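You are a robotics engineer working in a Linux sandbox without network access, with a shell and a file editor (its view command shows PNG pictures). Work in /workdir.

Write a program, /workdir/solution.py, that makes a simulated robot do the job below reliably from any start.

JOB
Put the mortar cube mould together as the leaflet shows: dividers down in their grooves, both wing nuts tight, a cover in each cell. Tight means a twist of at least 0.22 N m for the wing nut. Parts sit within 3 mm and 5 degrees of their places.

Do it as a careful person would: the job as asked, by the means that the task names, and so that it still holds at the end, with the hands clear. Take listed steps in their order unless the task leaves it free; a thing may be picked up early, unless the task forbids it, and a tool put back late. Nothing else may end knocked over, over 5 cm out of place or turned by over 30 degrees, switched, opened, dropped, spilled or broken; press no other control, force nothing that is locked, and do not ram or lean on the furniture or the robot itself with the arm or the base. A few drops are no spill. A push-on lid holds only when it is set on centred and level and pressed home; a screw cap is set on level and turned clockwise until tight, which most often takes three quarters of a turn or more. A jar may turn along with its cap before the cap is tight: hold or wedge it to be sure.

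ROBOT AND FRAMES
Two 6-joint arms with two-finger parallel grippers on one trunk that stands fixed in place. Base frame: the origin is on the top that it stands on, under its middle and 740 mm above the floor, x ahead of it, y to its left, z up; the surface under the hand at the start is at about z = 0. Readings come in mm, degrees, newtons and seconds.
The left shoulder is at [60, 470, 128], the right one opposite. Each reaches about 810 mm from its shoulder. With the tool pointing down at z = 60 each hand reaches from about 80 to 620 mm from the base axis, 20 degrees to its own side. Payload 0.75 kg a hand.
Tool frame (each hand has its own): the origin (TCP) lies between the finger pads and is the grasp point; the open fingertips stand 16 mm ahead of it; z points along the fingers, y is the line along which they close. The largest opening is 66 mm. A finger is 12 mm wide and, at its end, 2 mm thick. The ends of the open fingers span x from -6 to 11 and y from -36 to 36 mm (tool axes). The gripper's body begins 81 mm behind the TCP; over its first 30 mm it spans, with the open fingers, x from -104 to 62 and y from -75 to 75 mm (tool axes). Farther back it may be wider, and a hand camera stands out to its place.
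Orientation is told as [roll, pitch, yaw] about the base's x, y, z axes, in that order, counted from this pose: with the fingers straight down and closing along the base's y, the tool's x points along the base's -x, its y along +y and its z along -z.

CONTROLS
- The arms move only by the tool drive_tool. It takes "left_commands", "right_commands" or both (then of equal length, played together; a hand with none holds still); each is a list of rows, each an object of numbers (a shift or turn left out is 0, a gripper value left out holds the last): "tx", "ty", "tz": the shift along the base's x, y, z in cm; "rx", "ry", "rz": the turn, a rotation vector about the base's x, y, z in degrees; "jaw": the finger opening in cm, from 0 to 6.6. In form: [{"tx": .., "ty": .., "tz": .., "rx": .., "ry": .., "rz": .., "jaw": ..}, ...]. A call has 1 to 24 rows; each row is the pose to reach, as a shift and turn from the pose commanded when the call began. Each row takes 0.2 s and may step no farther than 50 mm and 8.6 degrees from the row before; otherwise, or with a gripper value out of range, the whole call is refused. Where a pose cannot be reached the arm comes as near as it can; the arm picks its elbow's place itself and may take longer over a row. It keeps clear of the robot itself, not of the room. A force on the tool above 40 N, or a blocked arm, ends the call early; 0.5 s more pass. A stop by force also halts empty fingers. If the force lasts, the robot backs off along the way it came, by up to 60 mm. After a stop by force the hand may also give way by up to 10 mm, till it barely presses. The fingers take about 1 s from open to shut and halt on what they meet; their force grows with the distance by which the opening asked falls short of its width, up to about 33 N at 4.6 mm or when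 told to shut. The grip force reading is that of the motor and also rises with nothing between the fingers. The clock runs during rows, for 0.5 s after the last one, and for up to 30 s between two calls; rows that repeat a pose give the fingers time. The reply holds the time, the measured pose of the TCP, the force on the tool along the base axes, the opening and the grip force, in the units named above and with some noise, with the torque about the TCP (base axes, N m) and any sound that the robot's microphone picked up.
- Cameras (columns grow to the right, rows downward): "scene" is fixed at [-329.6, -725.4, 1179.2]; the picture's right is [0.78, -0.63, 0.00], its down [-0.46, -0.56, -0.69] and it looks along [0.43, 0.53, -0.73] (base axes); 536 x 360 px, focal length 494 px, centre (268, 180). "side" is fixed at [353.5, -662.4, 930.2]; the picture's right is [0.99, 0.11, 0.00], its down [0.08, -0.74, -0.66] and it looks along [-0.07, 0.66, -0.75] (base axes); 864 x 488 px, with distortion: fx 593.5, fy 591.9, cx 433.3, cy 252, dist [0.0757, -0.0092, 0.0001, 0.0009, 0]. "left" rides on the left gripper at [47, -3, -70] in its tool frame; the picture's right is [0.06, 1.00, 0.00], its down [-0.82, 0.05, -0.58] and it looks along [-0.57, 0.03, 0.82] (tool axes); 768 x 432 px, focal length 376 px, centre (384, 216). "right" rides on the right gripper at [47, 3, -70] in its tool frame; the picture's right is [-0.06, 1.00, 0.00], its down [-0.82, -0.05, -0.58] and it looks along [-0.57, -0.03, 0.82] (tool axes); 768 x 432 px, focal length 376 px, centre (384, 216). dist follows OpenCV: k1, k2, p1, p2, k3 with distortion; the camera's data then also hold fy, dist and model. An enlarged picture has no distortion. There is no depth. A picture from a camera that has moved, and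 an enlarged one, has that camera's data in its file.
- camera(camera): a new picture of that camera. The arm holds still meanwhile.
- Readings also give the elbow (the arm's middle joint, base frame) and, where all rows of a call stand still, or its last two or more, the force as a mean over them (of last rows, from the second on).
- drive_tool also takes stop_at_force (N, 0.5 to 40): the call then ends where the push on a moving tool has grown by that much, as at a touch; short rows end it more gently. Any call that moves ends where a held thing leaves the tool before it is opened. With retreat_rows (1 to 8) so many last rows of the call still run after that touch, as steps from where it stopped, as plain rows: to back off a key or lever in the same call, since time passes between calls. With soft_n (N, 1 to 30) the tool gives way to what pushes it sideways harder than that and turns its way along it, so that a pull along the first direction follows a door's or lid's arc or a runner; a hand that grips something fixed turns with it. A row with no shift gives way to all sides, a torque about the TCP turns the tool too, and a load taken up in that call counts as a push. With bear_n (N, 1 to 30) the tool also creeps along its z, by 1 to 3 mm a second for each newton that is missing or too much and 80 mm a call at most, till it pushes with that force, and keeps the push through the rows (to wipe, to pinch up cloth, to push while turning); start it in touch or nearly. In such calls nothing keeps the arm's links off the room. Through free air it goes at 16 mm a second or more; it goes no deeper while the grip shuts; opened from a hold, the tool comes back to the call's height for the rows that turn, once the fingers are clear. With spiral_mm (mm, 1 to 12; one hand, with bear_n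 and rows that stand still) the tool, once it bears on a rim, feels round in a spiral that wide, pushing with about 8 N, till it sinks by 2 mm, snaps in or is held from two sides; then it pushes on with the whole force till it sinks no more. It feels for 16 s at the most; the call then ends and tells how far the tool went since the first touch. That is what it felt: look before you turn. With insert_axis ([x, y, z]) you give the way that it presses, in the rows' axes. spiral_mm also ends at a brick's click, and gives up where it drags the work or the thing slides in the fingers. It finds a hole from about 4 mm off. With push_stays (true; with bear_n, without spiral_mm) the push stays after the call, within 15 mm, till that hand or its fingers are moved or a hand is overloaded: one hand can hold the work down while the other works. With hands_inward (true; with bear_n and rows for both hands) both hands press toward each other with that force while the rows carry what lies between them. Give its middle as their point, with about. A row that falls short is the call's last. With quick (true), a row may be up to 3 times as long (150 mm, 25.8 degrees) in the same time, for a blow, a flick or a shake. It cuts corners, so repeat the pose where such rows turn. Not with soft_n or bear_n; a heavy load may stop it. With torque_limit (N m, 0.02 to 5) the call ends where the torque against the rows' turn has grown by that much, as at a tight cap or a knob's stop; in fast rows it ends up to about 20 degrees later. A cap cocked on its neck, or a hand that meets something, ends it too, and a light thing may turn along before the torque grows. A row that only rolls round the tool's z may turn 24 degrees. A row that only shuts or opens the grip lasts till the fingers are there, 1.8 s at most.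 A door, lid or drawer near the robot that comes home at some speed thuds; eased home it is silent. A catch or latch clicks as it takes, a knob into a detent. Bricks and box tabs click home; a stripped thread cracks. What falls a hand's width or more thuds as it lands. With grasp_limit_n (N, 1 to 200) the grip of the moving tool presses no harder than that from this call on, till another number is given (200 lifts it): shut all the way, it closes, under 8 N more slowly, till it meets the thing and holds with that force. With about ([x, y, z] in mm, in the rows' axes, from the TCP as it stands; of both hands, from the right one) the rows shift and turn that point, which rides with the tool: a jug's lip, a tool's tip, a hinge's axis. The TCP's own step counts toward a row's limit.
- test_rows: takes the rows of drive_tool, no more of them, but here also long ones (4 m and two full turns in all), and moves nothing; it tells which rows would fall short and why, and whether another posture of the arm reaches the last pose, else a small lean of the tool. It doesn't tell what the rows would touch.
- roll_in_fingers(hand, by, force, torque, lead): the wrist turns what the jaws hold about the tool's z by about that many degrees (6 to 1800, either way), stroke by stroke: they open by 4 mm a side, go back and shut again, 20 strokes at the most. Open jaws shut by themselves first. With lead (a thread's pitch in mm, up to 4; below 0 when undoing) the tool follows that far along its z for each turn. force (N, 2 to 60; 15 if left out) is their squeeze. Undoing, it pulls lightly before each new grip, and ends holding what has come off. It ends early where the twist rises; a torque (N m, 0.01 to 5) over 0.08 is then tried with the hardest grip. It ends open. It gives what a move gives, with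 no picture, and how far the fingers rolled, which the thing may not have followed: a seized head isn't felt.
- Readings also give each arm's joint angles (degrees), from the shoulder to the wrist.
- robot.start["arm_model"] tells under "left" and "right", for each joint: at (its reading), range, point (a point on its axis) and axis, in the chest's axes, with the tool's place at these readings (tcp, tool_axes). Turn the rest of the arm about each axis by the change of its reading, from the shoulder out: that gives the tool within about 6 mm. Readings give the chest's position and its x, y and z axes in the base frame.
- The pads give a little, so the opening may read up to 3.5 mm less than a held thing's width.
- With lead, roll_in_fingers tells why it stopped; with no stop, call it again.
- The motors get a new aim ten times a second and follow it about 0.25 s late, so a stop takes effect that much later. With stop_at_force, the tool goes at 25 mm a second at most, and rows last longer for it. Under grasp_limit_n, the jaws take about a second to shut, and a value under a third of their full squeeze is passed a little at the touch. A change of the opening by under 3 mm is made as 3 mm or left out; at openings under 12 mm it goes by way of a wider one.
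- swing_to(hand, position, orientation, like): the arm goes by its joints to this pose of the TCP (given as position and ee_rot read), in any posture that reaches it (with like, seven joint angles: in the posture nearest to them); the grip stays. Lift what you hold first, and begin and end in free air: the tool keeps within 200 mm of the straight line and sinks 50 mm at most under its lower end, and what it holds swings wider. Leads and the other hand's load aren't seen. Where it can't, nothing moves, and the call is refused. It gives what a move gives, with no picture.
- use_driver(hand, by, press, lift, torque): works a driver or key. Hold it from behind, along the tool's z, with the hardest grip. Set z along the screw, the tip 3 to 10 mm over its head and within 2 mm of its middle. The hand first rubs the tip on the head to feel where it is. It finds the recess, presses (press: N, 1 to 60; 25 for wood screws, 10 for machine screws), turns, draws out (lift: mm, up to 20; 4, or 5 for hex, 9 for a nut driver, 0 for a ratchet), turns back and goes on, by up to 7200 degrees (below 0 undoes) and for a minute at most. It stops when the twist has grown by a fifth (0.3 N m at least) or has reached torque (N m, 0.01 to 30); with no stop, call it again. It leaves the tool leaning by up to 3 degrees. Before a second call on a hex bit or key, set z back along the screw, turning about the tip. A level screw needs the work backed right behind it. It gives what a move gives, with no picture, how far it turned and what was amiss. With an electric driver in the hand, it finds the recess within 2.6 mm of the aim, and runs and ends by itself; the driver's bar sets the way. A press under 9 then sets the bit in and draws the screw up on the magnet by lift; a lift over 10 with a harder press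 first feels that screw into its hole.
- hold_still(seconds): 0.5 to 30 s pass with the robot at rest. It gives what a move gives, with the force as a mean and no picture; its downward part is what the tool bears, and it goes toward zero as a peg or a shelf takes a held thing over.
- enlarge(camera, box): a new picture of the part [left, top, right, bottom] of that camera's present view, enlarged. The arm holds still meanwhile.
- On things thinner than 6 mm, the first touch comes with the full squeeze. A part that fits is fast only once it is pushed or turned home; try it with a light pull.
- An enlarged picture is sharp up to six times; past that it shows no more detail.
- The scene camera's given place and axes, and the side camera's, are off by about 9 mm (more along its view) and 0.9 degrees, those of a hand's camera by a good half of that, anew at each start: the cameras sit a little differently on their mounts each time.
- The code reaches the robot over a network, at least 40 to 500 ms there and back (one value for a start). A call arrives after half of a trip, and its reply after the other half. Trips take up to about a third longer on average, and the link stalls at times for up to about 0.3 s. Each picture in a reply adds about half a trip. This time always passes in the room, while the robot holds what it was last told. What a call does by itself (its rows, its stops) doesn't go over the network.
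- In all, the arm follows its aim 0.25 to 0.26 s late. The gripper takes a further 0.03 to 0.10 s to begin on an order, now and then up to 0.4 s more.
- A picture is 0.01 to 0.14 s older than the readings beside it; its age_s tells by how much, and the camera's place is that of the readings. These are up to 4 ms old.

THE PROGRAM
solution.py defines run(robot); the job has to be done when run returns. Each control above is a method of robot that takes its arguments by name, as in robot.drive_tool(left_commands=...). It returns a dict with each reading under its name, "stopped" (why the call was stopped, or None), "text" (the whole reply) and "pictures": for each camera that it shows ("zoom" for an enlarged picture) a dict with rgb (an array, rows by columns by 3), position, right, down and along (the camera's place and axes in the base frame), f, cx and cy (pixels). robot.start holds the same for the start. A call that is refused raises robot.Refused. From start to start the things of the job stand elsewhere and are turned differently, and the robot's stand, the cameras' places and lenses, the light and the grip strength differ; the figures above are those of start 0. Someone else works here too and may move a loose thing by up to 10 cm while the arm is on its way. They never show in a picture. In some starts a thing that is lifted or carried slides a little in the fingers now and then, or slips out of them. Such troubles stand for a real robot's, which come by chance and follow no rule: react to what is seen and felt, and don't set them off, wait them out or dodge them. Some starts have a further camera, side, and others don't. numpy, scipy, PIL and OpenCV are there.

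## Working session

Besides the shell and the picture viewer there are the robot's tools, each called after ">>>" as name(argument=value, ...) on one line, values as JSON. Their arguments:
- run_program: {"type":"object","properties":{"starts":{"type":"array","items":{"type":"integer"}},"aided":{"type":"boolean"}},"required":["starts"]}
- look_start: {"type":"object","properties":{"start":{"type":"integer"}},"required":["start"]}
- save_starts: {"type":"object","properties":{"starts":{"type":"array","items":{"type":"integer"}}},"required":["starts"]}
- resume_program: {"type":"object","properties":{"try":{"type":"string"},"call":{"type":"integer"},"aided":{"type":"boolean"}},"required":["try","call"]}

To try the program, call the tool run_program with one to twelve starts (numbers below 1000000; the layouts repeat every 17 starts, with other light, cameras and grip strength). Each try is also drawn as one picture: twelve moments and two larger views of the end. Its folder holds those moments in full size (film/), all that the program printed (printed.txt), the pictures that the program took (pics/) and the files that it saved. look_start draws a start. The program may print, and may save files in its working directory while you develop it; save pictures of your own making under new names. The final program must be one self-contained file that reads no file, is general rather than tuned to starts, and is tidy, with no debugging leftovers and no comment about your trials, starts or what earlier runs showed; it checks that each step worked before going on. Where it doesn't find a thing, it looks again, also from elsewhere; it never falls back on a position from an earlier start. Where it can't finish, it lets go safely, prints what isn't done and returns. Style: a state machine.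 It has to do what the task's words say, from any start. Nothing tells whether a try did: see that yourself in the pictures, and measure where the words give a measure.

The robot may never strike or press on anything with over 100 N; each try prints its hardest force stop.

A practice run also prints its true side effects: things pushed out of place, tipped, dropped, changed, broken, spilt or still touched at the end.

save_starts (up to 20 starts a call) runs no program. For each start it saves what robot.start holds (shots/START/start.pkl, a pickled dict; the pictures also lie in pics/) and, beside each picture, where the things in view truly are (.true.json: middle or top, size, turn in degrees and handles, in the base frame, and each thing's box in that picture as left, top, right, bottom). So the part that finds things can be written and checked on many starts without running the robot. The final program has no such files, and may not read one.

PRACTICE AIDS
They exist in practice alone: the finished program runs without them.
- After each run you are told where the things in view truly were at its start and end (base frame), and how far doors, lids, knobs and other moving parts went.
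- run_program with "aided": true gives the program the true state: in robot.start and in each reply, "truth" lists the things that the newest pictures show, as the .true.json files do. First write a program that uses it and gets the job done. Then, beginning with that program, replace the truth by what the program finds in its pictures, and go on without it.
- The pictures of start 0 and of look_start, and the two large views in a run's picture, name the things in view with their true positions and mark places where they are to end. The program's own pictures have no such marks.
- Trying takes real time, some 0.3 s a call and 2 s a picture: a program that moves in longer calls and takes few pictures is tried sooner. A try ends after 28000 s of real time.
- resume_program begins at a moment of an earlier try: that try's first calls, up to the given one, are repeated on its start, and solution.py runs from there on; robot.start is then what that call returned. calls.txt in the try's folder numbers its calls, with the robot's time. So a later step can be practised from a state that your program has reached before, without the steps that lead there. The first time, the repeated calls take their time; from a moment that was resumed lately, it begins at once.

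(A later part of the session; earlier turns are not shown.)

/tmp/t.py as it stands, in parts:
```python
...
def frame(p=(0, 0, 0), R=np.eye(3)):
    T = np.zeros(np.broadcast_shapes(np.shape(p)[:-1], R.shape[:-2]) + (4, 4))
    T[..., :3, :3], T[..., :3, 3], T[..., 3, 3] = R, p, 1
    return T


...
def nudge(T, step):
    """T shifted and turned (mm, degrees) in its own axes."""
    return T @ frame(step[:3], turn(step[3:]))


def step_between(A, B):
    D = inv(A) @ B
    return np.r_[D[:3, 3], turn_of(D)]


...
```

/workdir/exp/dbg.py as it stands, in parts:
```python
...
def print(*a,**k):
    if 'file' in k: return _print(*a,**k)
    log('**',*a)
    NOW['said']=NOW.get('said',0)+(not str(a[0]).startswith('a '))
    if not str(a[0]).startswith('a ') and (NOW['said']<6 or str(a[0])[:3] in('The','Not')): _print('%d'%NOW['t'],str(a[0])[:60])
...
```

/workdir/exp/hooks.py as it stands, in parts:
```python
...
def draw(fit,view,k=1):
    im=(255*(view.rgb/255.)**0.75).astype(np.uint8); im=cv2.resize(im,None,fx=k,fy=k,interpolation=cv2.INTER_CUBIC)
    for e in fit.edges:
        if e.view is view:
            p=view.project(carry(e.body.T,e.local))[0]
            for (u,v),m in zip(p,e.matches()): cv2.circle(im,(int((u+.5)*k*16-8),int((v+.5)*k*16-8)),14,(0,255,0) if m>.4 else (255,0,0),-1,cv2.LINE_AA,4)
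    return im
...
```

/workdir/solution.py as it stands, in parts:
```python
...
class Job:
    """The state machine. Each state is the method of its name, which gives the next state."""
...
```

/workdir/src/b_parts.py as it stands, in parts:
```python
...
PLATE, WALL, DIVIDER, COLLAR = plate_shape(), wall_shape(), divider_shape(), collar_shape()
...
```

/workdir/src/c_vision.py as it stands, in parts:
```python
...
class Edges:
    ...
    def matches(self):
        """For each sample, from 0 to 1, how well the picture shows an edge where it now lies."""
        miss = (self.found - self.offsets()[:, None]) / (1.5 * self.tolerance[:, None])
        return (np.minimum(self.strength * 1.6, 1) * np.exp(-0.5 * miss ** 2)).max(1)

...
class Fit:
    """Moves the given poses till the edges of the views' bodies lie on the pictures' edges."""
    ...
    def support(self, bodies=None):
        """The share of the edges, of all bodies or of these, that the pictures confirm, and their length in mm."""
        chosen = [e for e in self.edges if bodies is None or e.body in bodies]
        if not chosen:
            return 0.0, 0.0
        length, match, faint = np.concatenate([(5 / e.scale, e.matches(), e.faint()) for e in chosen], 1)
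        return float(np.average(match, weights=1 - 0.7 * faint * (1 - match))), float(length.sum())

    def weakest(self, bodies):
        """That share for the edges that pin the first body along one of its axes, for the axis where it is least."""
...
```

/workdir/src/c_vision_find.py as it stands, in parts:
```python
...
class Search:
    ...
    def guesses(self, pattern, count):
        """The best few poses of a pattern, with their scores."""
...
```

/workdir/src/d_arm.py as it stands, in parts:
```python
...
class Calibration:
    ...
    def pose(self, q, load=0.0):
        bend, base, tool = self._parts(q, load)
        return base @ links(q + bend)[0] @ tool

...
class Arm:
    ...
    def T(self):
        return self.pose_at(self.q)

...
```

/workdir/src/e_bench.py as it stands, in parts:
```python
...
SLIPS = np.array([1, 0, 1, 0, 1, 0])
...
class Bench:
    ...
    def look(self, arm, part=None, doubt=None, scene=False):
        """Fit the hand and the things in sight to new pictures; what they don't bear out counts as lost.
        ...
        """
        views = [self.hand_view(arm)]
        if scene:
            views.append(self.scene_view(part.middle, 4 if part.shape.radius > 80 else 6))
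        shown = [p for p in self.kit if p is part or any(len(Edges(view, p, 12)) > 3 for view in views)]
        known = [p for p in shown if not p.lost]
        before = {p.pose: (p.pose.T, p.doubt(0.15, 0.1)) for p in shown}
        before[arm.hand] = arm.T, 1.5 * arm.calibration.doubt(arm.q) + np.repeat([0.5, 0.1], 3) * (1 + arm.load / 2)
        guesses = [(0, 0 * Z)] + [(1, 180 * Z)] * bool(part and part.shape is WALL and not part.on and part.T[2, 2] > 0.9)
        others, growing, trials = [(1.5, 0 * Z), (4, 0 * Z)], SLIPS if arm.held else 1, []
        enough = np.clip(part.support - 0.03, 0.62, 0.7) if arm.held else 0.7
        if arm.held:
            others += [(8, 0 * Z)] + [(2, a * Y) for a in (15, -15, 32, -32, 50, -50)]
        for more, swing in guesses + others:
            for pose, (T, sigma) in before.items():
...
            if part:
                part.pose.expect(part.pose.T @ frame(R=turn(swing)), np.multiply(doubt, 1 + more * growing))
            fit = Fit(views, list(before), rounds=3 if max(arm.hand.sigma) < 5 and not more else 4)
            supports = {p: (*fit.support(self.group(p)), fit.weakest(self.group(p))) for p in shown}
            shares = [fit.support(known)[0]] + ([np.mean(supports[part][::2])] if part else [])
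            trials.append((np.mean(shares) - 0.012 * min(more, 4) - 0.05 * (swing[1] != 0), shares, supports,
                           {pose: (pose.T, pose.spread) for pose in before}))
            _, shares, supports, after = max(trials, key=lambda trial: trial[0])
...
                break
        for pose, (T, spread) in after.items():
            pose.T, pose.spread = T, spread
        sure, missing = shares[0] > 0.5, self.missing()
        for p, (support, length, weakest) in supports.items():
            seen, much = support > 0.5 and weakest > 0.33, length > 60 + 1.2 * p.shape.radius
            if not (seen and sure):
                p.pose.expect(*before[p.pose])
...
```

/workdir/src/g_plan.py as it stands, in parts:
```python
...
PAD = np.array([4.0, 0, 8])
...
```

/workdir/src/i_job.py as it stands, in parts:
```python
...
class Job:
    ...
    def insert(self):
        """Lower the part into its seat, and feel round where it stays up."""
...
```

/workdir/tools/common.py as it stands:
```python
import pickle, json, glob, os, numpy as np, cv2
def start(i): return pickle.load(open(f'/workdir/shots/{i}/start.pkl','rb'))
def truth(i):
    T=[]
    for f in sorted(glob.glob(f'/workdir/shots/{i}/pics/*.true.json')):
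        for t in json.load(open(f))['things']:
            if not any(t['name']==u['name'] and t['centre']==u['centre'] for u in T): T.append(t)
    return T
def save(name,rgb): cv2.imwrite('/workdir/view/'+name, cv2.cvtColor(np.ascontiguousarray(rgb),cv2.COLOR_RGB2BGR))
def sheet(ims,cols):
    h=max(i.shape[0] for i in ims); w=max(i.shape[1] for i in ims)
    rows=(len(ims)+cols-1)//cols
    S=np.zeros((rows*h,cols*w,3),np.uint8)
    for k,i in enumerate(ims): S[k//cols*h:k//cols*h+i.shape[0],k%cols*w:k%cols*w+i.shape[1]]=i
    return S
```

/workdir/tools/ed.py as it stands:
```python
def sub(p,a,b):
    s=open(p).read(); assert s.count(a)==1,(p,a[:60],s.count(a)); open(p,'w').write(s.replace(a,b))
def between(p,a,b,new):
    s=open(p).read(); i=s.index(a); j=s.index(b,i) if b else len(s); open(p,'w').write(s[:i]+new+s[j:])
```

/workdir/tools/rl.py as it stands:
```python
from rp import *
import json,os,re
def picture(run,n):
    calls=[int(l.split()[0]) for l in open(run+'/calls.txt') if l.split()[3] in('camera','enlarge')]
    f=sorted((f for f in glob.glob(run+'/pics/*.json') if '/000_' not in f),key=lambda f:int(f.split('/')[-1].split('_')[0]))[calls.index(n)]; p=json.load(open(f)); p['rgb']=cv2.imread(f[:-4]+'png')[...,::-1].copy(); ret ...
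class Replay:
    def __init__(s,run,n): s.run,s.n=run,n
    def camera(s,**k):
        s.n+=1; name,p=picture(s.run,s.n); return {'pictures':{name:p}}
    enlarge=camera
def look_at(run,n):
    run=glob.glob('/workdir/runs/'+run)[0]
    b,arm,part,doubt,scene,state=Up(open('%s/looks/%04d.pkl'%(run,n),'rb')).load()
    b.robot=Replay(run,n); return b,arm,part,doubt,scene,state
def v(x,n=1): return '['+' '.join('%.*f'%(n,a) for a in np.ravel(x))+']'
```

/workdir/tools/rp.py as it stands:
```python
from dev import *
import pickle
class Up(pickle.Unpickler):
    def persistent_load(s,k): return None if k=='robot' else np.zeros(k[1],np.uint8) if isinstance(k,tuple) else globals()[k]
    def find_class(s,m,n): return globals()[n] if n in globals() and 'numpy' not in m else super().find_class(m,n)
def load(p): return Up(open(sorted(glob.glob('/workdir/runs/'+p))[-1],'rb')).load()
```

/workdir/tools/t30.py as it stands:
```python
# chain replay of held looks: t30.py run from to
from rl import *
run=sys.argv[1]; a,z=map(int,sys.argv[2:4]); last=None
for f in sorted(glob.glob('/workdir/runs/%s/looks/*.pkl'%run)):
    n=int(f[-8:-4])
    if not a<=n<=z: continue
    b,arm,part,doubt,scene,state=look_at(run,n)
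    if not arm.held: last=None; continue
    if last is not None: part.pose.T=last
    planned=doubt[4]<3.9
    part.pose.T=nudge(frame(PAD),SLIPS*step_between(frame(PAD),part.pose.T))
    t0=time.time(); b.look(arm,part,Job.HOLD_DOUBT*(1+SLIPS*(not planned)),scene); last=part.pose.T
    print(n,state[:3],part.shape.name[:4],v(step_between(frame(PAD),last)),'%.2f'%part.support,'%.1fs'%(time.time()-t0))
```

```bash
cd /workdir/tools; cat > t32.py <<'E'
from rl import *
from common import sheet
run=sys.argv[1]; ims=[]
_f=Fit.__init__
def f(self,views,*a,**k):
    _f(self,views,*a,**k)
    es=[e for e in self.edges if e.body is part]
    print(v(step_between(frame(PAD),part.pose.T)),v([*self.support([part]),self.weakest([part])],2),[(len(e),round(float(e.matches().sum()),1)) for e in es])
    if len(ims)<2 or abs(step_between(frame(PAD),part.pose.T)[4])>45 and len(ims)<4: ims.extend(cv2.resize(draw(self,x)[...,::-1],(700,420)) for x in views)
Fit.__init__=f
b,arm,part,doubt,scene,state=look_at(run,int(sys.argv[2]))
part.pose.T=nudge(frame(PAD),SLIPS*step_between(frame(PAD),part.pose.T))
b.look(arm,part,Job.HOLD_DOUBT,scene)
cv2.imwrite('../view/a.png',sheet(ims,2))
E
python t32.py 046_start122 320
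```

```text
[1.0 -0.1 0.8 0.1 0.6 0.2] [0.65 152.51 0.63] [(126, 79.5), (12, 10.2)]
[0.9 0.4 0.9 -1.2 0.3 -0.8] [0.63 161.69 0.60] [(133, 80.9), (12, 9.9)]
[1.1 -0.1 0.8 0.1 0.9 0.2] [0.67 151.94 0.66] [(125, 78.7), (12, 10.2)]
[1.0 0.3 0.8 -0.5 1.0 -0.3] [0.68 156.91 0.66] [(131, 87.5), (11, 9.2)]
[-2.2 0.2 4.1 0.4 11.6 -0.4] [0.80 121.69 0.52] [(110, 84.5)]
[-4.1 0.9 3.4 -1.7 -9.4 -0.1] [0.67 156.54 0.55] [(132, 89.0), (6, 3.7)]
[-1.0 1.1 1.2 -2.3 25.7 -1.3] [0.73 139.27 0.73] [(131, 93.4)]
[-3.4 0.4 5.7 -0.8 -26.5 1.8] [0.68 135.95 0.50] [(112, 79.4), (6, 0.3)]
[-0.8 1.1 4.2 -1.6 49.8 -1.3] [0.62 167.92 0.30] [(130, 86.7), (13, 0.1)]
[0.7 1.2 3.3 -2.2 -52.3 0.6] [0.76 141.66 0.74] [(131, 99.3)]
```

View /workdir/view/a.png

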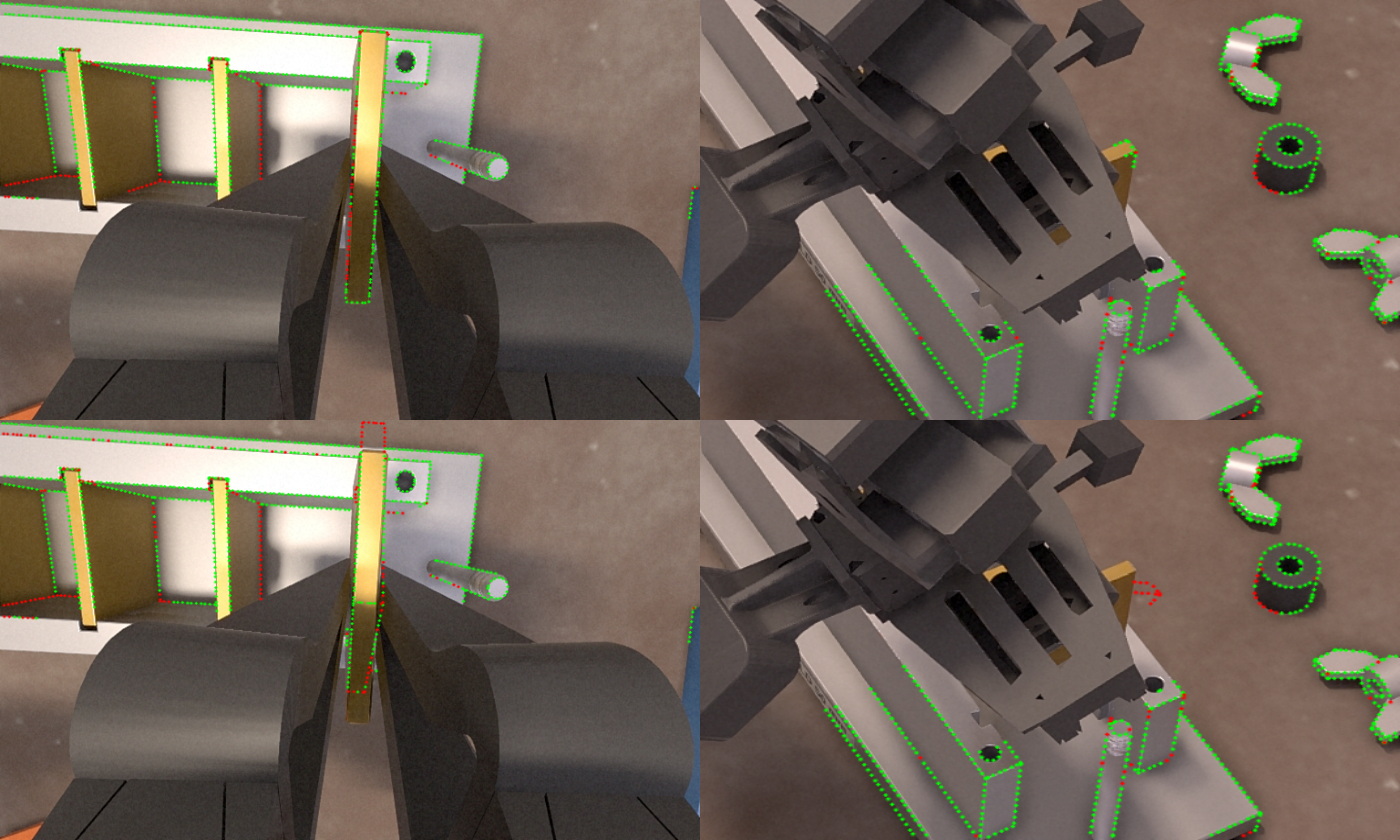

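```bash
cd /workdir/tools; python - <<'E'
from ed import *
B='../src/e_bench.py'
between(B,'        guesses = [(0, 0 * Z)]','            for pose, (T, sigma) in before.items():','''        guesses = [(1, 0, 0 * Z), (0.7, 1.5, 0 * Z), (0.7, 4, 0 * Z)]
        if arm.held:
            guesses += [(0.6, 8, 0 * Z)] + [(0.55, 2, a * Y) for a in (20, -20, 35, -35, 50, -50)]
        elif part and part.shape is WALL and not part.on and part.T[2, 2] > 0.9:
            guesses.insert(1, (1, 1, 180 * Z))
        trials, shares = [], [0]
        for wanted, more, swing in guesses:
            if min(shares) > wanted:
                break
''')
sub(B,'1 + more * growing))','1 + more * (SLIPS if arm.held else 1)))')
sub(B,'''            if len(trials) >= len(guesses) and min(shares) > enough or not known:''','''            if not known:''')
sub(B,'''np.mean(shares) - 0.012 * min(more, 4) - 0.05 * (swing[1] != 0), shares''','''np.mean(shares) - 0.012 * more - 0.03 * bool(swing[1]), shares''')
E
export OMP_NUM_THREADS=1; (python t30.py 046_start122 314 345; python t30.py 046_start122 405 470) > ../view/a.txt 2>&1 & (python t30.py 046_start120 165 220; python t30.py 046_start133 615 640;python t30.py 046_start133 870 895 ) > ../view/b.txt 2>&1; wait; paste ../view/a.txt ../view/b.txt | cut -c1-150 | head -40; sed -n '/    def look/,/return views/p' ../src/e_bench.py | head -42
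```

```text
314 car divi [0.6 0.6 0.8 -1.2 -0.5 -0.2] 0.77 0.4s	167 car divi [0.8 0.1 -0.3 -0.4 0.1 -0.3] 0.72 1.2s
320 car divi [1.0 -0.1 0.8 0.1 0.7 0.2] 0.63 1.9s	171 car divi [0.7 0.7 7.2 -1.5 -1.0 -0.5] 0.82 1.4s
324 ins divi [0.7 -0.1 1.1 0.1 -0.4 -0.2] 0.74 1.3s	175 ins divi [0.8 0.6 7.3 -1.3 -0.8 -0.6] 0.80 0.7s
329 ins divi [0.7 0.1 1.2 -0.0 0.4 0.0] 0.64 2.2s	180 ins divi [0.7 0.6 7.2 -1.5 -0.9 -0.5] 0.82 0.7s
332 ins divi [0.7 -0.0 1.1 0.0 0.4 0.1] 0.81 0.6s	183 ins divi [0.6 0.6 7.3 -1.6 -1.0 -0.5] 0.84 0.7s
336 car divi [-1.7 1.4 7.9 -2.3 -5.1 -0.6] 0.71 1.4s	186 ins divi [0.7 0.7 7.3 -1.9 -0.6 -0.3] 0.85 0.7s
342 car divi [0.4 0.6 0.6 -1.5 -0.4 -0.2] 0.83 0.6s	189 ins divi [0.6 0.7 7.3 -1.8 -0.6 -0.0] 0.84 0.6s
408 car divi [-0.3 -0.0 0.5 -0.1 -0.3 0.1] 0.85 1.7s	192 ins divi [0.2 -0.1 7.1 -0.3 -0.3 0.1] 0.83 0.6s
412 ins divi [-0.0 -0.0 0.4 0.2 0.7 -0.1] 0.85 0.5s	210 car divi [-0.1 0.0 -0.1 0.0 -0.0 0.0] 0.42 4.9s
417 ins divi [-0.6 0.1 0.5 0.3 -1.9 -0.1] 0.84 0.5s	216 car divi [1.9 -0.2 23.4 0.2 0.8 -0.6] 0.72 2.4s
420 ins divi [-1.2 0.1 0.9 0.2 -3.5 0.1] 0.85 0.5s	220 car divi [1.9 -0.3 23.4 0.3 0.7 -0.4] 0.76 0.6s
423 ins divi [-1.4 0.1 0.8 0.2 -4.1 0.1] 0.83 0.5s	615 ins divi [0.8 0.2 3.3 -0.8 6.7 0.4] 0.68 2.2s
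427 car divi [-2.0 0.9 1.1 -1.5 -5.8 -0.5] 0.68 1.7s	619 car divi [0.9 0.2 3.2 -0.9 6.7 0.3] 0.66 2.3s
431 car divi [-1.5 0.9 0.8 -1.8 -4.8 -0.5] 0.66 2.0s	625 car divi [0.2 -0.3 6.6 0.7 6.4 0.4] 0.63 2.1s
435 ins divi [-0.5 0.0 0.6 0.1 -0.2 0.2] 0.86 1.3s	629 ins divi [-0.1 -0.5 6.9 1.0 6.1 0.3] 0.66 1.9s
440 ins divi [0.5 -0.1 -0.0 0.7 1.5 -0.1] 0.63 2.0s	635 ins divi [-0.6 -0.9 7.6 2.1 5.6 -0.1] 0.69 1.8s
443 ins divi [0.2 -0.0 0.1 0.4 0.7 -0.0] 0.66 2.0s	884 car divi [-1.3 -0.2 0.2 1.6 -0.7 0.2] 0.80 0.6s
447 car divi [0.9 0.5 -0.8 -1.3 -1.9 -0.4] 0.80 1.2s	888 car divi [3.1 -0.2 11.7 1.1 -0.4 -0.7] 0.74 1.3s
451 car divi [-0.4 0.1 0.5 0.2 -0.2 -0.1] 0.72 0.5s	893 car divi [3.1 -0.3 12.4 1.4 -0.7 -0.7] 0.73 1.5s
455 ins divi [-0.2 -0.0 0.4 0.1 0.0 -0.1] 0.83 0.5s	
460 ins divi [-0.5 0.1 0.5 0.3 -0.7 -0.1] 0.67 1.7s	
463 ins divi [-0.3 0.1 0.6 0.3 0.0 0.3] 0.84 0.5s	
466 ins divi [-0.2 -0.1 0.4 0.3 -0.2 -0.1] 0.75 0.5s	
469 ins divi [-0.2 -0.0 0.2 -0.1 0.2 -0.1] 0.82 0.5s	
    def look(self, arm, part=None, doubt=None, scene=False):
        """Fit the hand and the things in sight to new pictures; what they don't bear out counts as lost.

        A part that is asked for may be off by its given doubt or some times more, a loose wall may face
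        the other way, and a held part may have slid or swung between the pads. Gives the hand's view.
        """
        views = [self.hand_view(arm)]
        if scene:
            views.append(self.scene_view(part.middle, 4 if part.shape.radius > 80 else 6))
        shown = [p for p in self.kit if p is part or any(len(Edges(view, p, 12)) > 3 for view in views)]
        known = [p for p in shown if not p.lost]
        before = {p.pose: (p.pose.T, p.doubt(0.15, 0.1)) for p in shown}
        before[arm.hand] = arm.T, 1.5 * arm.calibration.doubt(arm.q) + np.repeat([0.5, 0.1], 3) * (1 + arm.load / 2)
        guesses = [(1, 0, 0 * Z), (0.7, 1.5, 0 * Z), (0.7, 4, 0 * Z)]
        if arm.held:
            guesses += [(0.6, 8, 0 * Z)] + [(0.55, 2, a * Y) for a in (20, -20, 35, -35, 50, -50)]
        elif part and part.shape is WALL and not part.on and part.T[2, 2] > 0.9:
            guesses.insert(1, (1, 1, 180 * Z))
        trials, shares = [], [0]
        for wanted, more, swing in guesses:
            if min(shares) > wanted:
                break
            for pose, (T, sigma) in before.items():
                pose.expect(T, sigma + min(more, 4) * np.repeat([0.7, 0.15], 3) * (pose is arm.hand))
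            if part:
                part.pose.expect(part.pose.T @ frame(R=turn(swing)), np.multiply(doubt, 1 + more * (SLIPS if arm.held else 1)))
            fit = Fit(views, list(before), rounds=3 if max(arm.hand.sigma) < 5 and not more else 4)
            supports = {p: (*fit.support(self.group(p)), fit.weakest(self.group(p))) for p in shown}
            shares = [fit.support(known)[0]] + ([np.mean(supports[part][::2])] if part else [])
            trials.append((np.mean(shares) - 0.012 * more - 0.03 * bool(swing[1]), shares, supports,
                           {pose: (pose.T, pose.spread) for pose in before}))
            _, shares, supports, after = max(trials, key=lambda trial: trial[0])
            if not known:
                break
        for pose, (T, spread) in after.items():
            pose.T, pose.spread = T, spread
        sure, missing = shares[0] > 0.5, self.missing()
        for p, (support, length, weakest) in supports.items():
            seen, much = support > 0.5 and weakest > 0.33, length > 60 + 1.2 * p.shape.radius
            if not (seen and sure):
                p.pose.expect(*before[p.pose])
            if p is part:
```

```bash
cd /workdir; ls; wc -l src/*.py; cat mk.sh; ls backup
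```

```text
backup
exp
mk.sh
pics
runs
shots
solution.py
src
start0
tools
view
   230 src/a_geometry.py
   216 src/b_parts.py
   302 src/c_vision.py
   129 src/c_vision_find.py
   319 src/d_arm.py
   381 src/e_bench.py
   250 src/g_plan.py
    99 src/h_wrench.py
   391 src/i_job.py
  2317 total
#!/bin/bash
# mk.sh [experiment]: builds solution.py
cd /workdir
if [ -z "$1" ]; then cat src/*.py > solution.py; else cat src/*.py exp/hooks.py $(for e in "$@"; do echo exp/$e.py; done) > solution.py; fi
python -m py_compile solution.py && rm -rf __pycache__
src_0204
src_0245
src_0330
src_0425
src_0540
src_0610
```

```bash
cd /workdir; cat src/e_bench.py
```

```text
# ---------------------------------------------------------------- what stands on the bench

# The shifts and turns, in the tool's axes, that flat pads leave to a part.
SLIPS = np.array([1, 0, 1, 0, 1, 0])


class Part(Body):
    """A thing at its pose on the table, on another thing or in a hand.

    A lost part keeps the pose where it was last thought to be.
    """

    def __init__(self, shape):
        self.shape, self.pose = shape, Pose(UPRIGHT, (0, 0))
        self.put(frame(X * 5000), (0, 0))
        self.lost, self.handled, self.seat, self.support = True, False, None, 0.0

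    def put(self, T, sigma, on=None, rest=UPRIGHT):
        """T is told in the base frame; on carries it from now on, and sigma is told for T before the step rest."""
        self.on = on
        self.pose.expect((inv(on.T) if on else np.eye(4)) @ T @ inv(rest), sigma)
        self.chain = (on, self.pose, rest) if on else (self.pose, rest)

    def lay(self, T, shift, twist):
        """Put it on the table under T, with so many mm and degrees of doubt. A nut on its side may have rolled."""
        T, rest = settled(self.shape, T)
        sigma, self.seat = flatly(shift, twist), None
        if self.shape is NUT and abs(rest[2, 2]) < 0.1:
            sigma[4], rest = 7, shifted(rest, -Z * rest[2, 3])
        self.put(T, sigma, rest=rest)

    def leave(self, T):
        """Put it at T, where it has fallen: on the table if that agrees, and else free in all ways."""
        self.lay(T, 2, 2)
        if np.abs(carry(self.T, self.shape.points) - carry(T, self.shape.points))[:, 2].max() > 3:
            self.put(T, (2, 3), rest=frame(-self.shape.middle))

    def likelier(self, T):
        """T, or the pose upside down that looks the same, whichever is more like the pose that it had."""
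        if self.shape in REVERSIBLE and 2 * T[2, 2] + T[:3, 0] @ self.T[:3, 0] < 0:
            return T @ frame(2 * self.shape.middle, spin(Y, 180))
        return T

    def doubt(self, shift, twist):
        """Its present doubt, but so many mm and degrees at least in the ways that it can move."""
        return np.maximum(self.pose.doubt, np.repeat([shift, twist], 3)) * (self.pose.sigma > 0)


class Terrain:
    """The height of everything on the bench, as maps that are grown by some margins."""

    CELL, CORNER, SIZE = 1.5, np.array([-120.0, -640.0]), (640, 950)
    MARGINS = np.array([1.5, 4.5, 12.0, 24.0])

    def __init__(self, bodies):
        height, maps, grown = np.full(self.SIZE[::-1], -99, np.float32), [], 0
        for points in sorted((carry(b.T, s.points) for b in bodies for s in b.shape.solids), key=lambda p: p[:, 2].max()):
            outline = cv2.convexHull(((points[:, :2] - self.CORNER) / self.CELL * 16).astype(np.int32))
            cv2.fillConvexPoly(height, outline, float(points[:, 2].max()), shift=4)
        for margin in self.MARGINS:
            across = 2 * round((margin - grown) / self.CELL) + 1
            height, grown = cv2.dilate(height, cv2.getStructuringElement(cv2.MORPH_ELLIPSE, (across, across))), margin
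            maps.append(height + 0.8 * margin)
        self.maps = np.stack(maps, -1).reshape(-1, len(maps))

    def _over(self, poses, points):
        """Batch by batch: the heights of the points at these poses, and those of the maps under them."""
        points = np.c_[points, np.ones(len(points))].T.astype(np.float32)
        for some in np.array_split(poses.reshape(-1, 4, 4).astype(np.float32), poses.size // 8000 + 1):
            x, y, z = np.moveaxis(some[:, :3] @ points, 1, 0)
            column, row = ((((v - corner) / self.CELL + 0.5).astype(np.int32)).clip(0, size - 1)
                           for v, corner, size in zip((x, y), self.CORNER, self.SIZE))
            yield z, self.maps[row * self.SIZE[0] + column]

    def room(self, poses, points):
        """For each pose: the widest margin that the points keep from everything, and their least height."""
        rooms = [(np.r_[0, self.MARGINS][(z[..., None] > maps).all(1).sum(1)], z.min(1)) for z, maps in self._over(poses, points)]
        return np.concatenate(rooms, 1).reshape(2, *poses.shape[:-2])

    def rise(self, hands, opening):
        """By how much each hand has to be raised for its fingers to be just clear of what is under them."""
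        return np.concatenate([(maps[..., 0].clip(1.2) + 0.1 - z).max(1).clip(0)
                               for z, maps in self._over(hands, finger_skin(opening))])

    def hand_room(self, hands, opening):
        """The margins of the fingers and of the palm, with the table counted in."""
        margin, lowest = self.room(hands, finger_skin(opening))
        return margin * (lowest > 0.5), np.minimum(*self.room(hands, PALM.skin))


class Bench:
    """The robot's knowledge of the things around it, and the looks that keep it true."""

    AREA = (30, -380), (680, 620)

    def __init__(self, robot):
        self.robot, self.arms = robot, [Arm(robot, "left"), Arm(robot, "right")]
        self.kit = [Part(shape) for shape, count in KIT.items() for _ in range(count)]
        (self.plate,), (rack,) = self.all(PLATE), self.all(RACK)
        for divider, x in zip(self.all(DIVIDER), RACK_SLOTS):
            divider.put(rack.T @ flat(x, 0, 0, RACK_FLOOR), (0.5, 1, 0.2, 0.2, 1, 0.5), rack.pose)
        self.leaflet, self.extent = None, np.array([(60.0, -200), (540, 575)])
        self.scene = robot.camera(camera="scene")["pictures"]["scene"]
        self.overhead = Pose(camera_frame(self.scene), (11, 0.7))

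    def all(self, shape):
        return [p for p in self.kit if p.shape is shape]

    def group(self, part):
        """A part and what it carries."""
        return [part] + [p for p in self.kit if p.on is part.pose]

    def missing(self):
        """The lost parts, without those that are lost with what carries them."""
        lost = [p for p in self.kit if p.lost]
        return [p for p in lost if not any(p.on is other.pose for other in lost)]

    def mark(self, part, lost):
        for member in self.group(part):
            member.lost = lost
        if not lost:
            self.take_in(part)

    def take_in(self, body):
        """Count the table as free up to where this body stands."""
        points = np.vstack([self.extent, carry(body.T, body.shape.points)[:, :2]])
        self.extent = np.array([points.min(0), points.max(0)])

    def fixtures(self):
        shift = np.mean([arm.calibration.shift for arm in self.arms], 0)
        return [Body(STAND, frame(shift))] + [self.leaflet] * bool(self.leaflet)

    def borders(self):
        """What may stand beyond the kit: the room's walls, and other work to the right."""
        right, (back, left) = self.extent[0, 1] - 18, self.extent[1] + 18
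        foot = self.leaflet.T[0, 3] if self.leaflet else back
        blocks = [((-200, left, 0), (1000, 1000, 900)), ((back, -1000, 0), (1000, 1000, 900)),
                  ((150, -1000, 0), (back, right, 60)), ((150, -1000, 0), (back, right - 100, 100)),
                  ((foot, -1000, 0), (1000, right - 60, 300))]
        return [Body(block_shape(low, high), UPRIGHT) for low, high in blocks]

    def terrain(self, but=None):
        away = [but] + [arm.held for arm in self.arms]
        return Terrain([p for p in self.kit if p not in away] + self.fixtures() + self.borders())

    def furnish(self, view, through=None):
        """Tell a view what stands in it; through is the arm whose camera it is."""
        view.bodies, view.screens = list(self.kit), self.fixtures()
        for arm in self.arms:
            hand = gripper(arm.hand, arm.gap)
            view.screens += hand[:2] if arm is through else hand + arm.limbs()
        return view

    def hand_view(self, arm):
        return self.furnish(View(self.robot.camera(camera=arm.name)["pictures"][arm.name], arm.hand, arm.mount), arm)

    def enlarged(self, low, high):
        return self.robot.enlarge(camera="scene", box=[*map(float, low), *map(float, high)])["pictures"]["zoom"]

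    def scene_view(self, point, zoom):
        """An enlarged picture of the scene camera round a point."""
        whole = View(self.scene, self.overhead)
        half = whole.size / zoom / 2
        middle = whole.project(point)[0].clip(half, whole.size - half)
        return self.furnish(View(self.enlarged(middle - half, middle + half), self.overhead))

    def overview(self):
        """All that the scene camera sees, put together from nine enlarged pictures at one exposure."""
        whole = self.robot.camera(camera="scene")["pictures"]["scene"]["rgb"]
        height, width = whole.shape[:2]
        rgb, third = cv2.resize(whole, None, fx=3, fy=3).astype(np.float32), np.array([width, height]) / 3
        for i, j in itertools.product((2, 1, 0), repeat=2):
            tile, patch = self.enlarged(third * (i, j), third * (i + 1, j + 1)), rgb[j * height:, i * width:][:height, :width]
            patch[:] = tile["rgb"] * np.median((patch + 1) / (tile["rgb"] + 1.0), (0, 1))
        return self.furnish(View(tile | {"rgb": rgb}, self.overhead))

    def find_leaflet(self, view):
        """Find the leaflet on its stand, which is in the way of hands and cameras."""
        self.leaflet = None
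        self.furnish(view).bodies = []
        for _, T in Search(view, *self.AREA).guesses(Pattern([(LEAFLET, UPRIGHT)], 360), 1):
            pose = Pose(T, flatly(8, 1))
            view.bodies = [Body(LEAFLET, pose)]
            Fit([view], [pose])
            self.leaflet = Body(LEAFLET, pose.T)
            self.take_in(self.leaflet)
        self.furnish(view)

    def fits_in(self, body):
        """Whether a body keeps out of all the things whose places are known."""
        return all(body.distance(p) > -2 and norm(body.middle - p.middle) > 5
                   for p in [p for p in self.kit if not p.lost] + self.fixtures()[:1]
                   if norm(body.middle - p.middle) < body.shape.radius + p.shape.radius)

    def discover(self, view, far=False, least=0.52):
        """Find lost parts on the table that a view supports at least so well.

        From far off, a place where one was missed is passed over.
        """
        if not self.missing():
            return
        view.bodies = [p for p in self.kit if not p.lost]
        search = Search(view, *self.AREA)
        for shape in KIT:
            wanted = [p for p in self.missing() if p.shape is shape]
            missed, finds = [p.middle for p in wanted if far], []
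            rests = unlike(shape, rests_of(shape)) if any(p.handled for p in wanted) else LAID_OUT[shape]
            for rest in rests if wanted else ():
                members = [(p.shape, rest @ inv(wanted[0].T) @ p.T) for p in self.group(wanted[0])]
                pattern = Pattern(members, shape.period if rest is UPRIGHT and len(members) == 1 else 360)
                finds += [(weight, T @ rest) for weight, T in search.finds(pattern, len(wanted) + 3, least)]
            for _, T in sorted(finds, key=lambda find: -find[0]):
                found = Body(shape, T)
                if wanted and self.fits_in(found) and all(norm(found.middle - place) > 8 for place in missed):
                    part = min(wanted, key=lambda p: norm(p.middle - found.middle))
                    wanted.remove(part)
                    part.lay(part.likelier(T), 2.5, 2)
                    self.mark(part, False)
                    for member in self.group(part):
                        search.cover(member)

    def rummage(self, view, part):
        """Find a lost part near where it was, however it lies and whatever it lies on."""
        shape, known = part.shape, [p for p in self.kit if not p.lost]
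        view.bodies = [p for p in known if p.shape is shape]
        search = Search(view, part.middle[:2] - 100, part.middle[:2] + 100)
        guesses = [(score, T @ raised) for tumble in tumbles_of(shape) for height in (4, 45)
                   for raised in [shifted(tumble, Z * height)]
                   for score, T in search.guesses(Pattern([(shape, raised)], 360), 2)]
        views, finds = [copy.copy(view), self.scene_view(part.middle, 3.5)], []
        for view in views:
            view.screens = view.screens + known
        for _, T in sorted(guesses, key=lambda guess: -guess[0])[:24]:
            pose = Pose(T @ frame(shape.middle), (4, 9))
            ray = Pose(frame(R=views[0].T[:3, :3]), (0, 0, 12, 0, 0, 0))
            body = Body(shape, ray, inv(ray.T), pose, frame(-shape.middle))
            for view in views:
                view.bodies = [body]
            fit = Fit(views, [pose, ray], rounds=4)
            support, length = fit.support()
            if support > 0.6 and fit.weakest([body]) > 0.4 and self.fits_in(body):
                finds.append(((support - 0.5) * length, body.T))
        if finds:
            part.leave(part.likelier(max(finds, key=lambda find: find[0])[1]))
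            self.mark(part, False)

    def align_scene(self, views, free):
        """Fit the scene camera to the parts, or with free both to each other."""
        parts = [p for p in self.kit if not p.lost]
        loose = [p for p in parts if free and not p.on]
        for part in loose:
            part.lay(part.T, 12, 2)
        for view in views:
            view.bodies = parts
        self.overhead.expect(self.overhead.T, (11, 0.7) if free else (5, 0.3))
        Fit(views, [self.overhead] + [p.pose for p in loose], rounds=4)
        for part in loose:
            part.lay(part.T, *((0.15, 0.1) if part is self.plate else (2.5, 1.5)))

    def look(self, arm, part=None, doubt=None, scene=False):
        """Fit the hand and the things in sight to new pictures; what they don't bear out counts as lost.

        A part that is asked for may be off by its given doubt or some times more, a loose wall may face
        the other way, and a held part may have slid or swung between the pads. Gives the hand's view.
        """
        views = [self.hand_view(arm)]
        if scene:
            views.append(self.scene_view(part.middle, 4 if part.shape.radius > 80 else 6))
        shown = [p for p in self.kit if p is part or any(len(Edges(view, p, 12)) > 3 for view in views)]
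        known = [p for p in shown if not p.lost]
        before = {p.pose: (p.pose.T, p.doubt(0.15, 0.1)) for p in shown}
        before[arm.hand] = arm.T, 1.5 * arm.calibration.doubt(arm.q) + np.repeat([0.5, 0.1], 3) * (1 + arm.load / 2)
        guesses = [(1, 0, 0 * Z), (0.7, 1.5, 0 * Z), (0.7, 4, 0 * Z)]
        if arm.held:
            guesses += [(0.6, 8, 0 * Z)] + [(0.55, 2, a * Y) for a in (20, -20, 35, -35, 50, -50)]
        elif part and part.shape is WALL and not part.on and part.T[2, 2] > 0.9:
            guesses.insert(1, (1, 1, 180 * Z))
        trials, shares = [], [0]
        for wanted, more, swing in guesses:
            if min(shares) > wanted:
                break
            for pose, (T, sigma) in before.items():
                pose.expect(T, sigma + min(more, 4) * np.repeat([0.7, 0.15], 3) * (pose is arm.hand))
            if part:
                part.pose.expect(part.pose.T @ frame(R=turn(swing)), np.multiply(doubt, 1 + more * (SLIPS if arm.held else 1)))
            fit = Fit(views, list(before), rounds=3 if max(arm.hand.sigma) < 5 and not more else 4)
            supports = {p: (*fit.support(self.group(p)), fit.weakest(self.group(p))) for p in shown}
            shares = [fit.support(known)[0]] + ([np.mean(supports[part][::2])] if part else [])
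            trials.append((np.mean(shares) - 0.012 * more - 0.03 * bool(swing[1]), shares, supports,
                           {pose: (pose.T, pose.spread) for pose in before}))
            _, shares, supports, after = max(trials, key=lambda trial: trial[0])
            if not known:
                break
        for pose, (T, spread) in after.items():
            pose.T, pose.spread = T, spread
        sure, missing = shares[0] > 0.5, self.missing()
        for p, (support, length, weakest) in supports.items():
            seen, much = support > 0.5 and weakest > 0.33, length > 60 + 1.2 * p.shape.radius
            if not (seen and sure):
                p.pose.expect(*before[p.pose])
            if p is part:
                p.support = min(support, weakest + 0.15)
                self.mark(p, not seen)
            elif much and p in missing and support > 0.65 and weakest > 0.5:
                self.mark(p, False)
            elif much and not p.on and support < 0.3 and arm.calibration.sightings:
                self.mark(p, True)
        hand = arm.hand.T if sure else arm.T
        if sure and not arm.held and arm.hand.doubt[3:].max() < 0.2:
            arm.calibration.learn(arm.q, arm.hand)
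        arm.seen_at(hand)
        return views[0]

    def route(self, arm, goal, jaw=None):
        """Take the hand, and what it holds, to these joint angles over everything in the way."""
        terrain, routes = self.terrain(), []
        points = [finger_skin(max(arm.gap, jaw or 0)), PALM.skin]
        if arm.held:
            points.append(carry(chained(arm.held.chain[1:]), arm.held.shape.skin))

        def room(q):
            margin, lowest = terrain.room(arm.pose_at(q), np.vstack(points))
            return np.minimum(margin, lowest / 2 - 6)

        def climb(q, lift, fold):
            """Up from q; a stretched arm moves its shoulder and its elbow one at a time."""
            flex = max(55 - q[2], 0)
            up, bends = lift + flex / 2, (0, flex, flex + fold) if flex else (fold,)
            return np.clip([q + [0, -up, bend, 0, up - bend, 0] for bend in bends], np.minimum(q, arm.low), arm.high)

        ends = room(np.array([arm.q, goal]))
        for lift, fold in ((0, 0), (6, 0), (12, 0), (20, 0), (20, 12), (30, 0), (35, 20)):
            marks = [arm.q, *climb(arm.q, lift, fold), *climb(goal, lift, fold)[::-1], goal]
            marks = np.vstack([np.linspace(a, b, 8) for a, b in zip(marks, marks[1:])])
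            marks[1:, 1] = np.maximum(marks[1:, 1], arm.farthest_back(marks[1:]))
            way = np.r_[0, np.cumsum(arm.duration(marks) + 1e-6)]

            def at(shares):
                return np.array([np.interp(shares * way[-1], way, column) for column in marks.T]).T

            passed = at(np.linspace(0, 1, int(3 * way[-1]) + 3)[1:-1])
            gone = [np.max(np.abs(passed - q) * [1, 1, 1, 0.5, 0.5, 0.3], 1) for q in (arm.q, goal)]
            wanted = np.min([min(end, 0.4 * end) + degrees - 1 for end, degrees in zip(ends, gone)], 0).clip(max=24)
            routes.append((np.min(room(passed) - wanted), at(arm.eased(way[-1]))))
            if routes[-1][0] >= 0:
                break
        spare, path = max(routes, key=lambda route: route[0])
        if spare < -13:
            raise Trouble("no clear way for the %s hand" % arm.name)
        for leg in np.split(path, [-7]) if len(path) > 24 else [path]:
            arm.follow(leg, jaw)
        if np.abs(arm.q - goal).max() > 2.5:
            arm.slide(arm.pose_at(goal), 50)
        if np.abs(arm.q - goal).max() > 4:
            raise Trouble("the %s hand fell short" % arm.name)

    def park(self, but=None):
        """Take the arms out of each other's way and out of the scene camera's view."""
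        for arm in self.arms:
            if arm is not but and np.abs(arm.q - arm.parked).max() > 4:
                self.route(arm, arm.parked)

    def reaches(self, arm, hands):
        self.park(but=arm)
        return arm.reaches(hands)

    def travel(self, arm, T, jaw=None):
        self.park(but=arm)
        self.route(arm, arm.joints(T), jaw)

    def gaze(self, arms, point, roll=0, distance=330):
        """Bring the camera of one of these arms to face a point, and give that arm; None where none can."""
        terrain = self.terrain()
        for tilt, arm in itertools.product((0, -20, 20, -35, 35), arms):
            x, y, _ = point - arm.shoulder
            R = spin(Z, np.degrees(np.arctan2(y, x))) @ spin(Y, -tilt) @ spin(Z, roll) @ DOWN
            T = frame(point - R @ carry(arm.mount.T, Z * distance), R)
            if arm.room(arm.joints(T)) > 3 and min(terrain.hand_room(T, FULL_OPENING)) >= 24 and self.reaches(arm, [T]):
                self.travel(arm, T, FULL_OPENING)
                return arm
```

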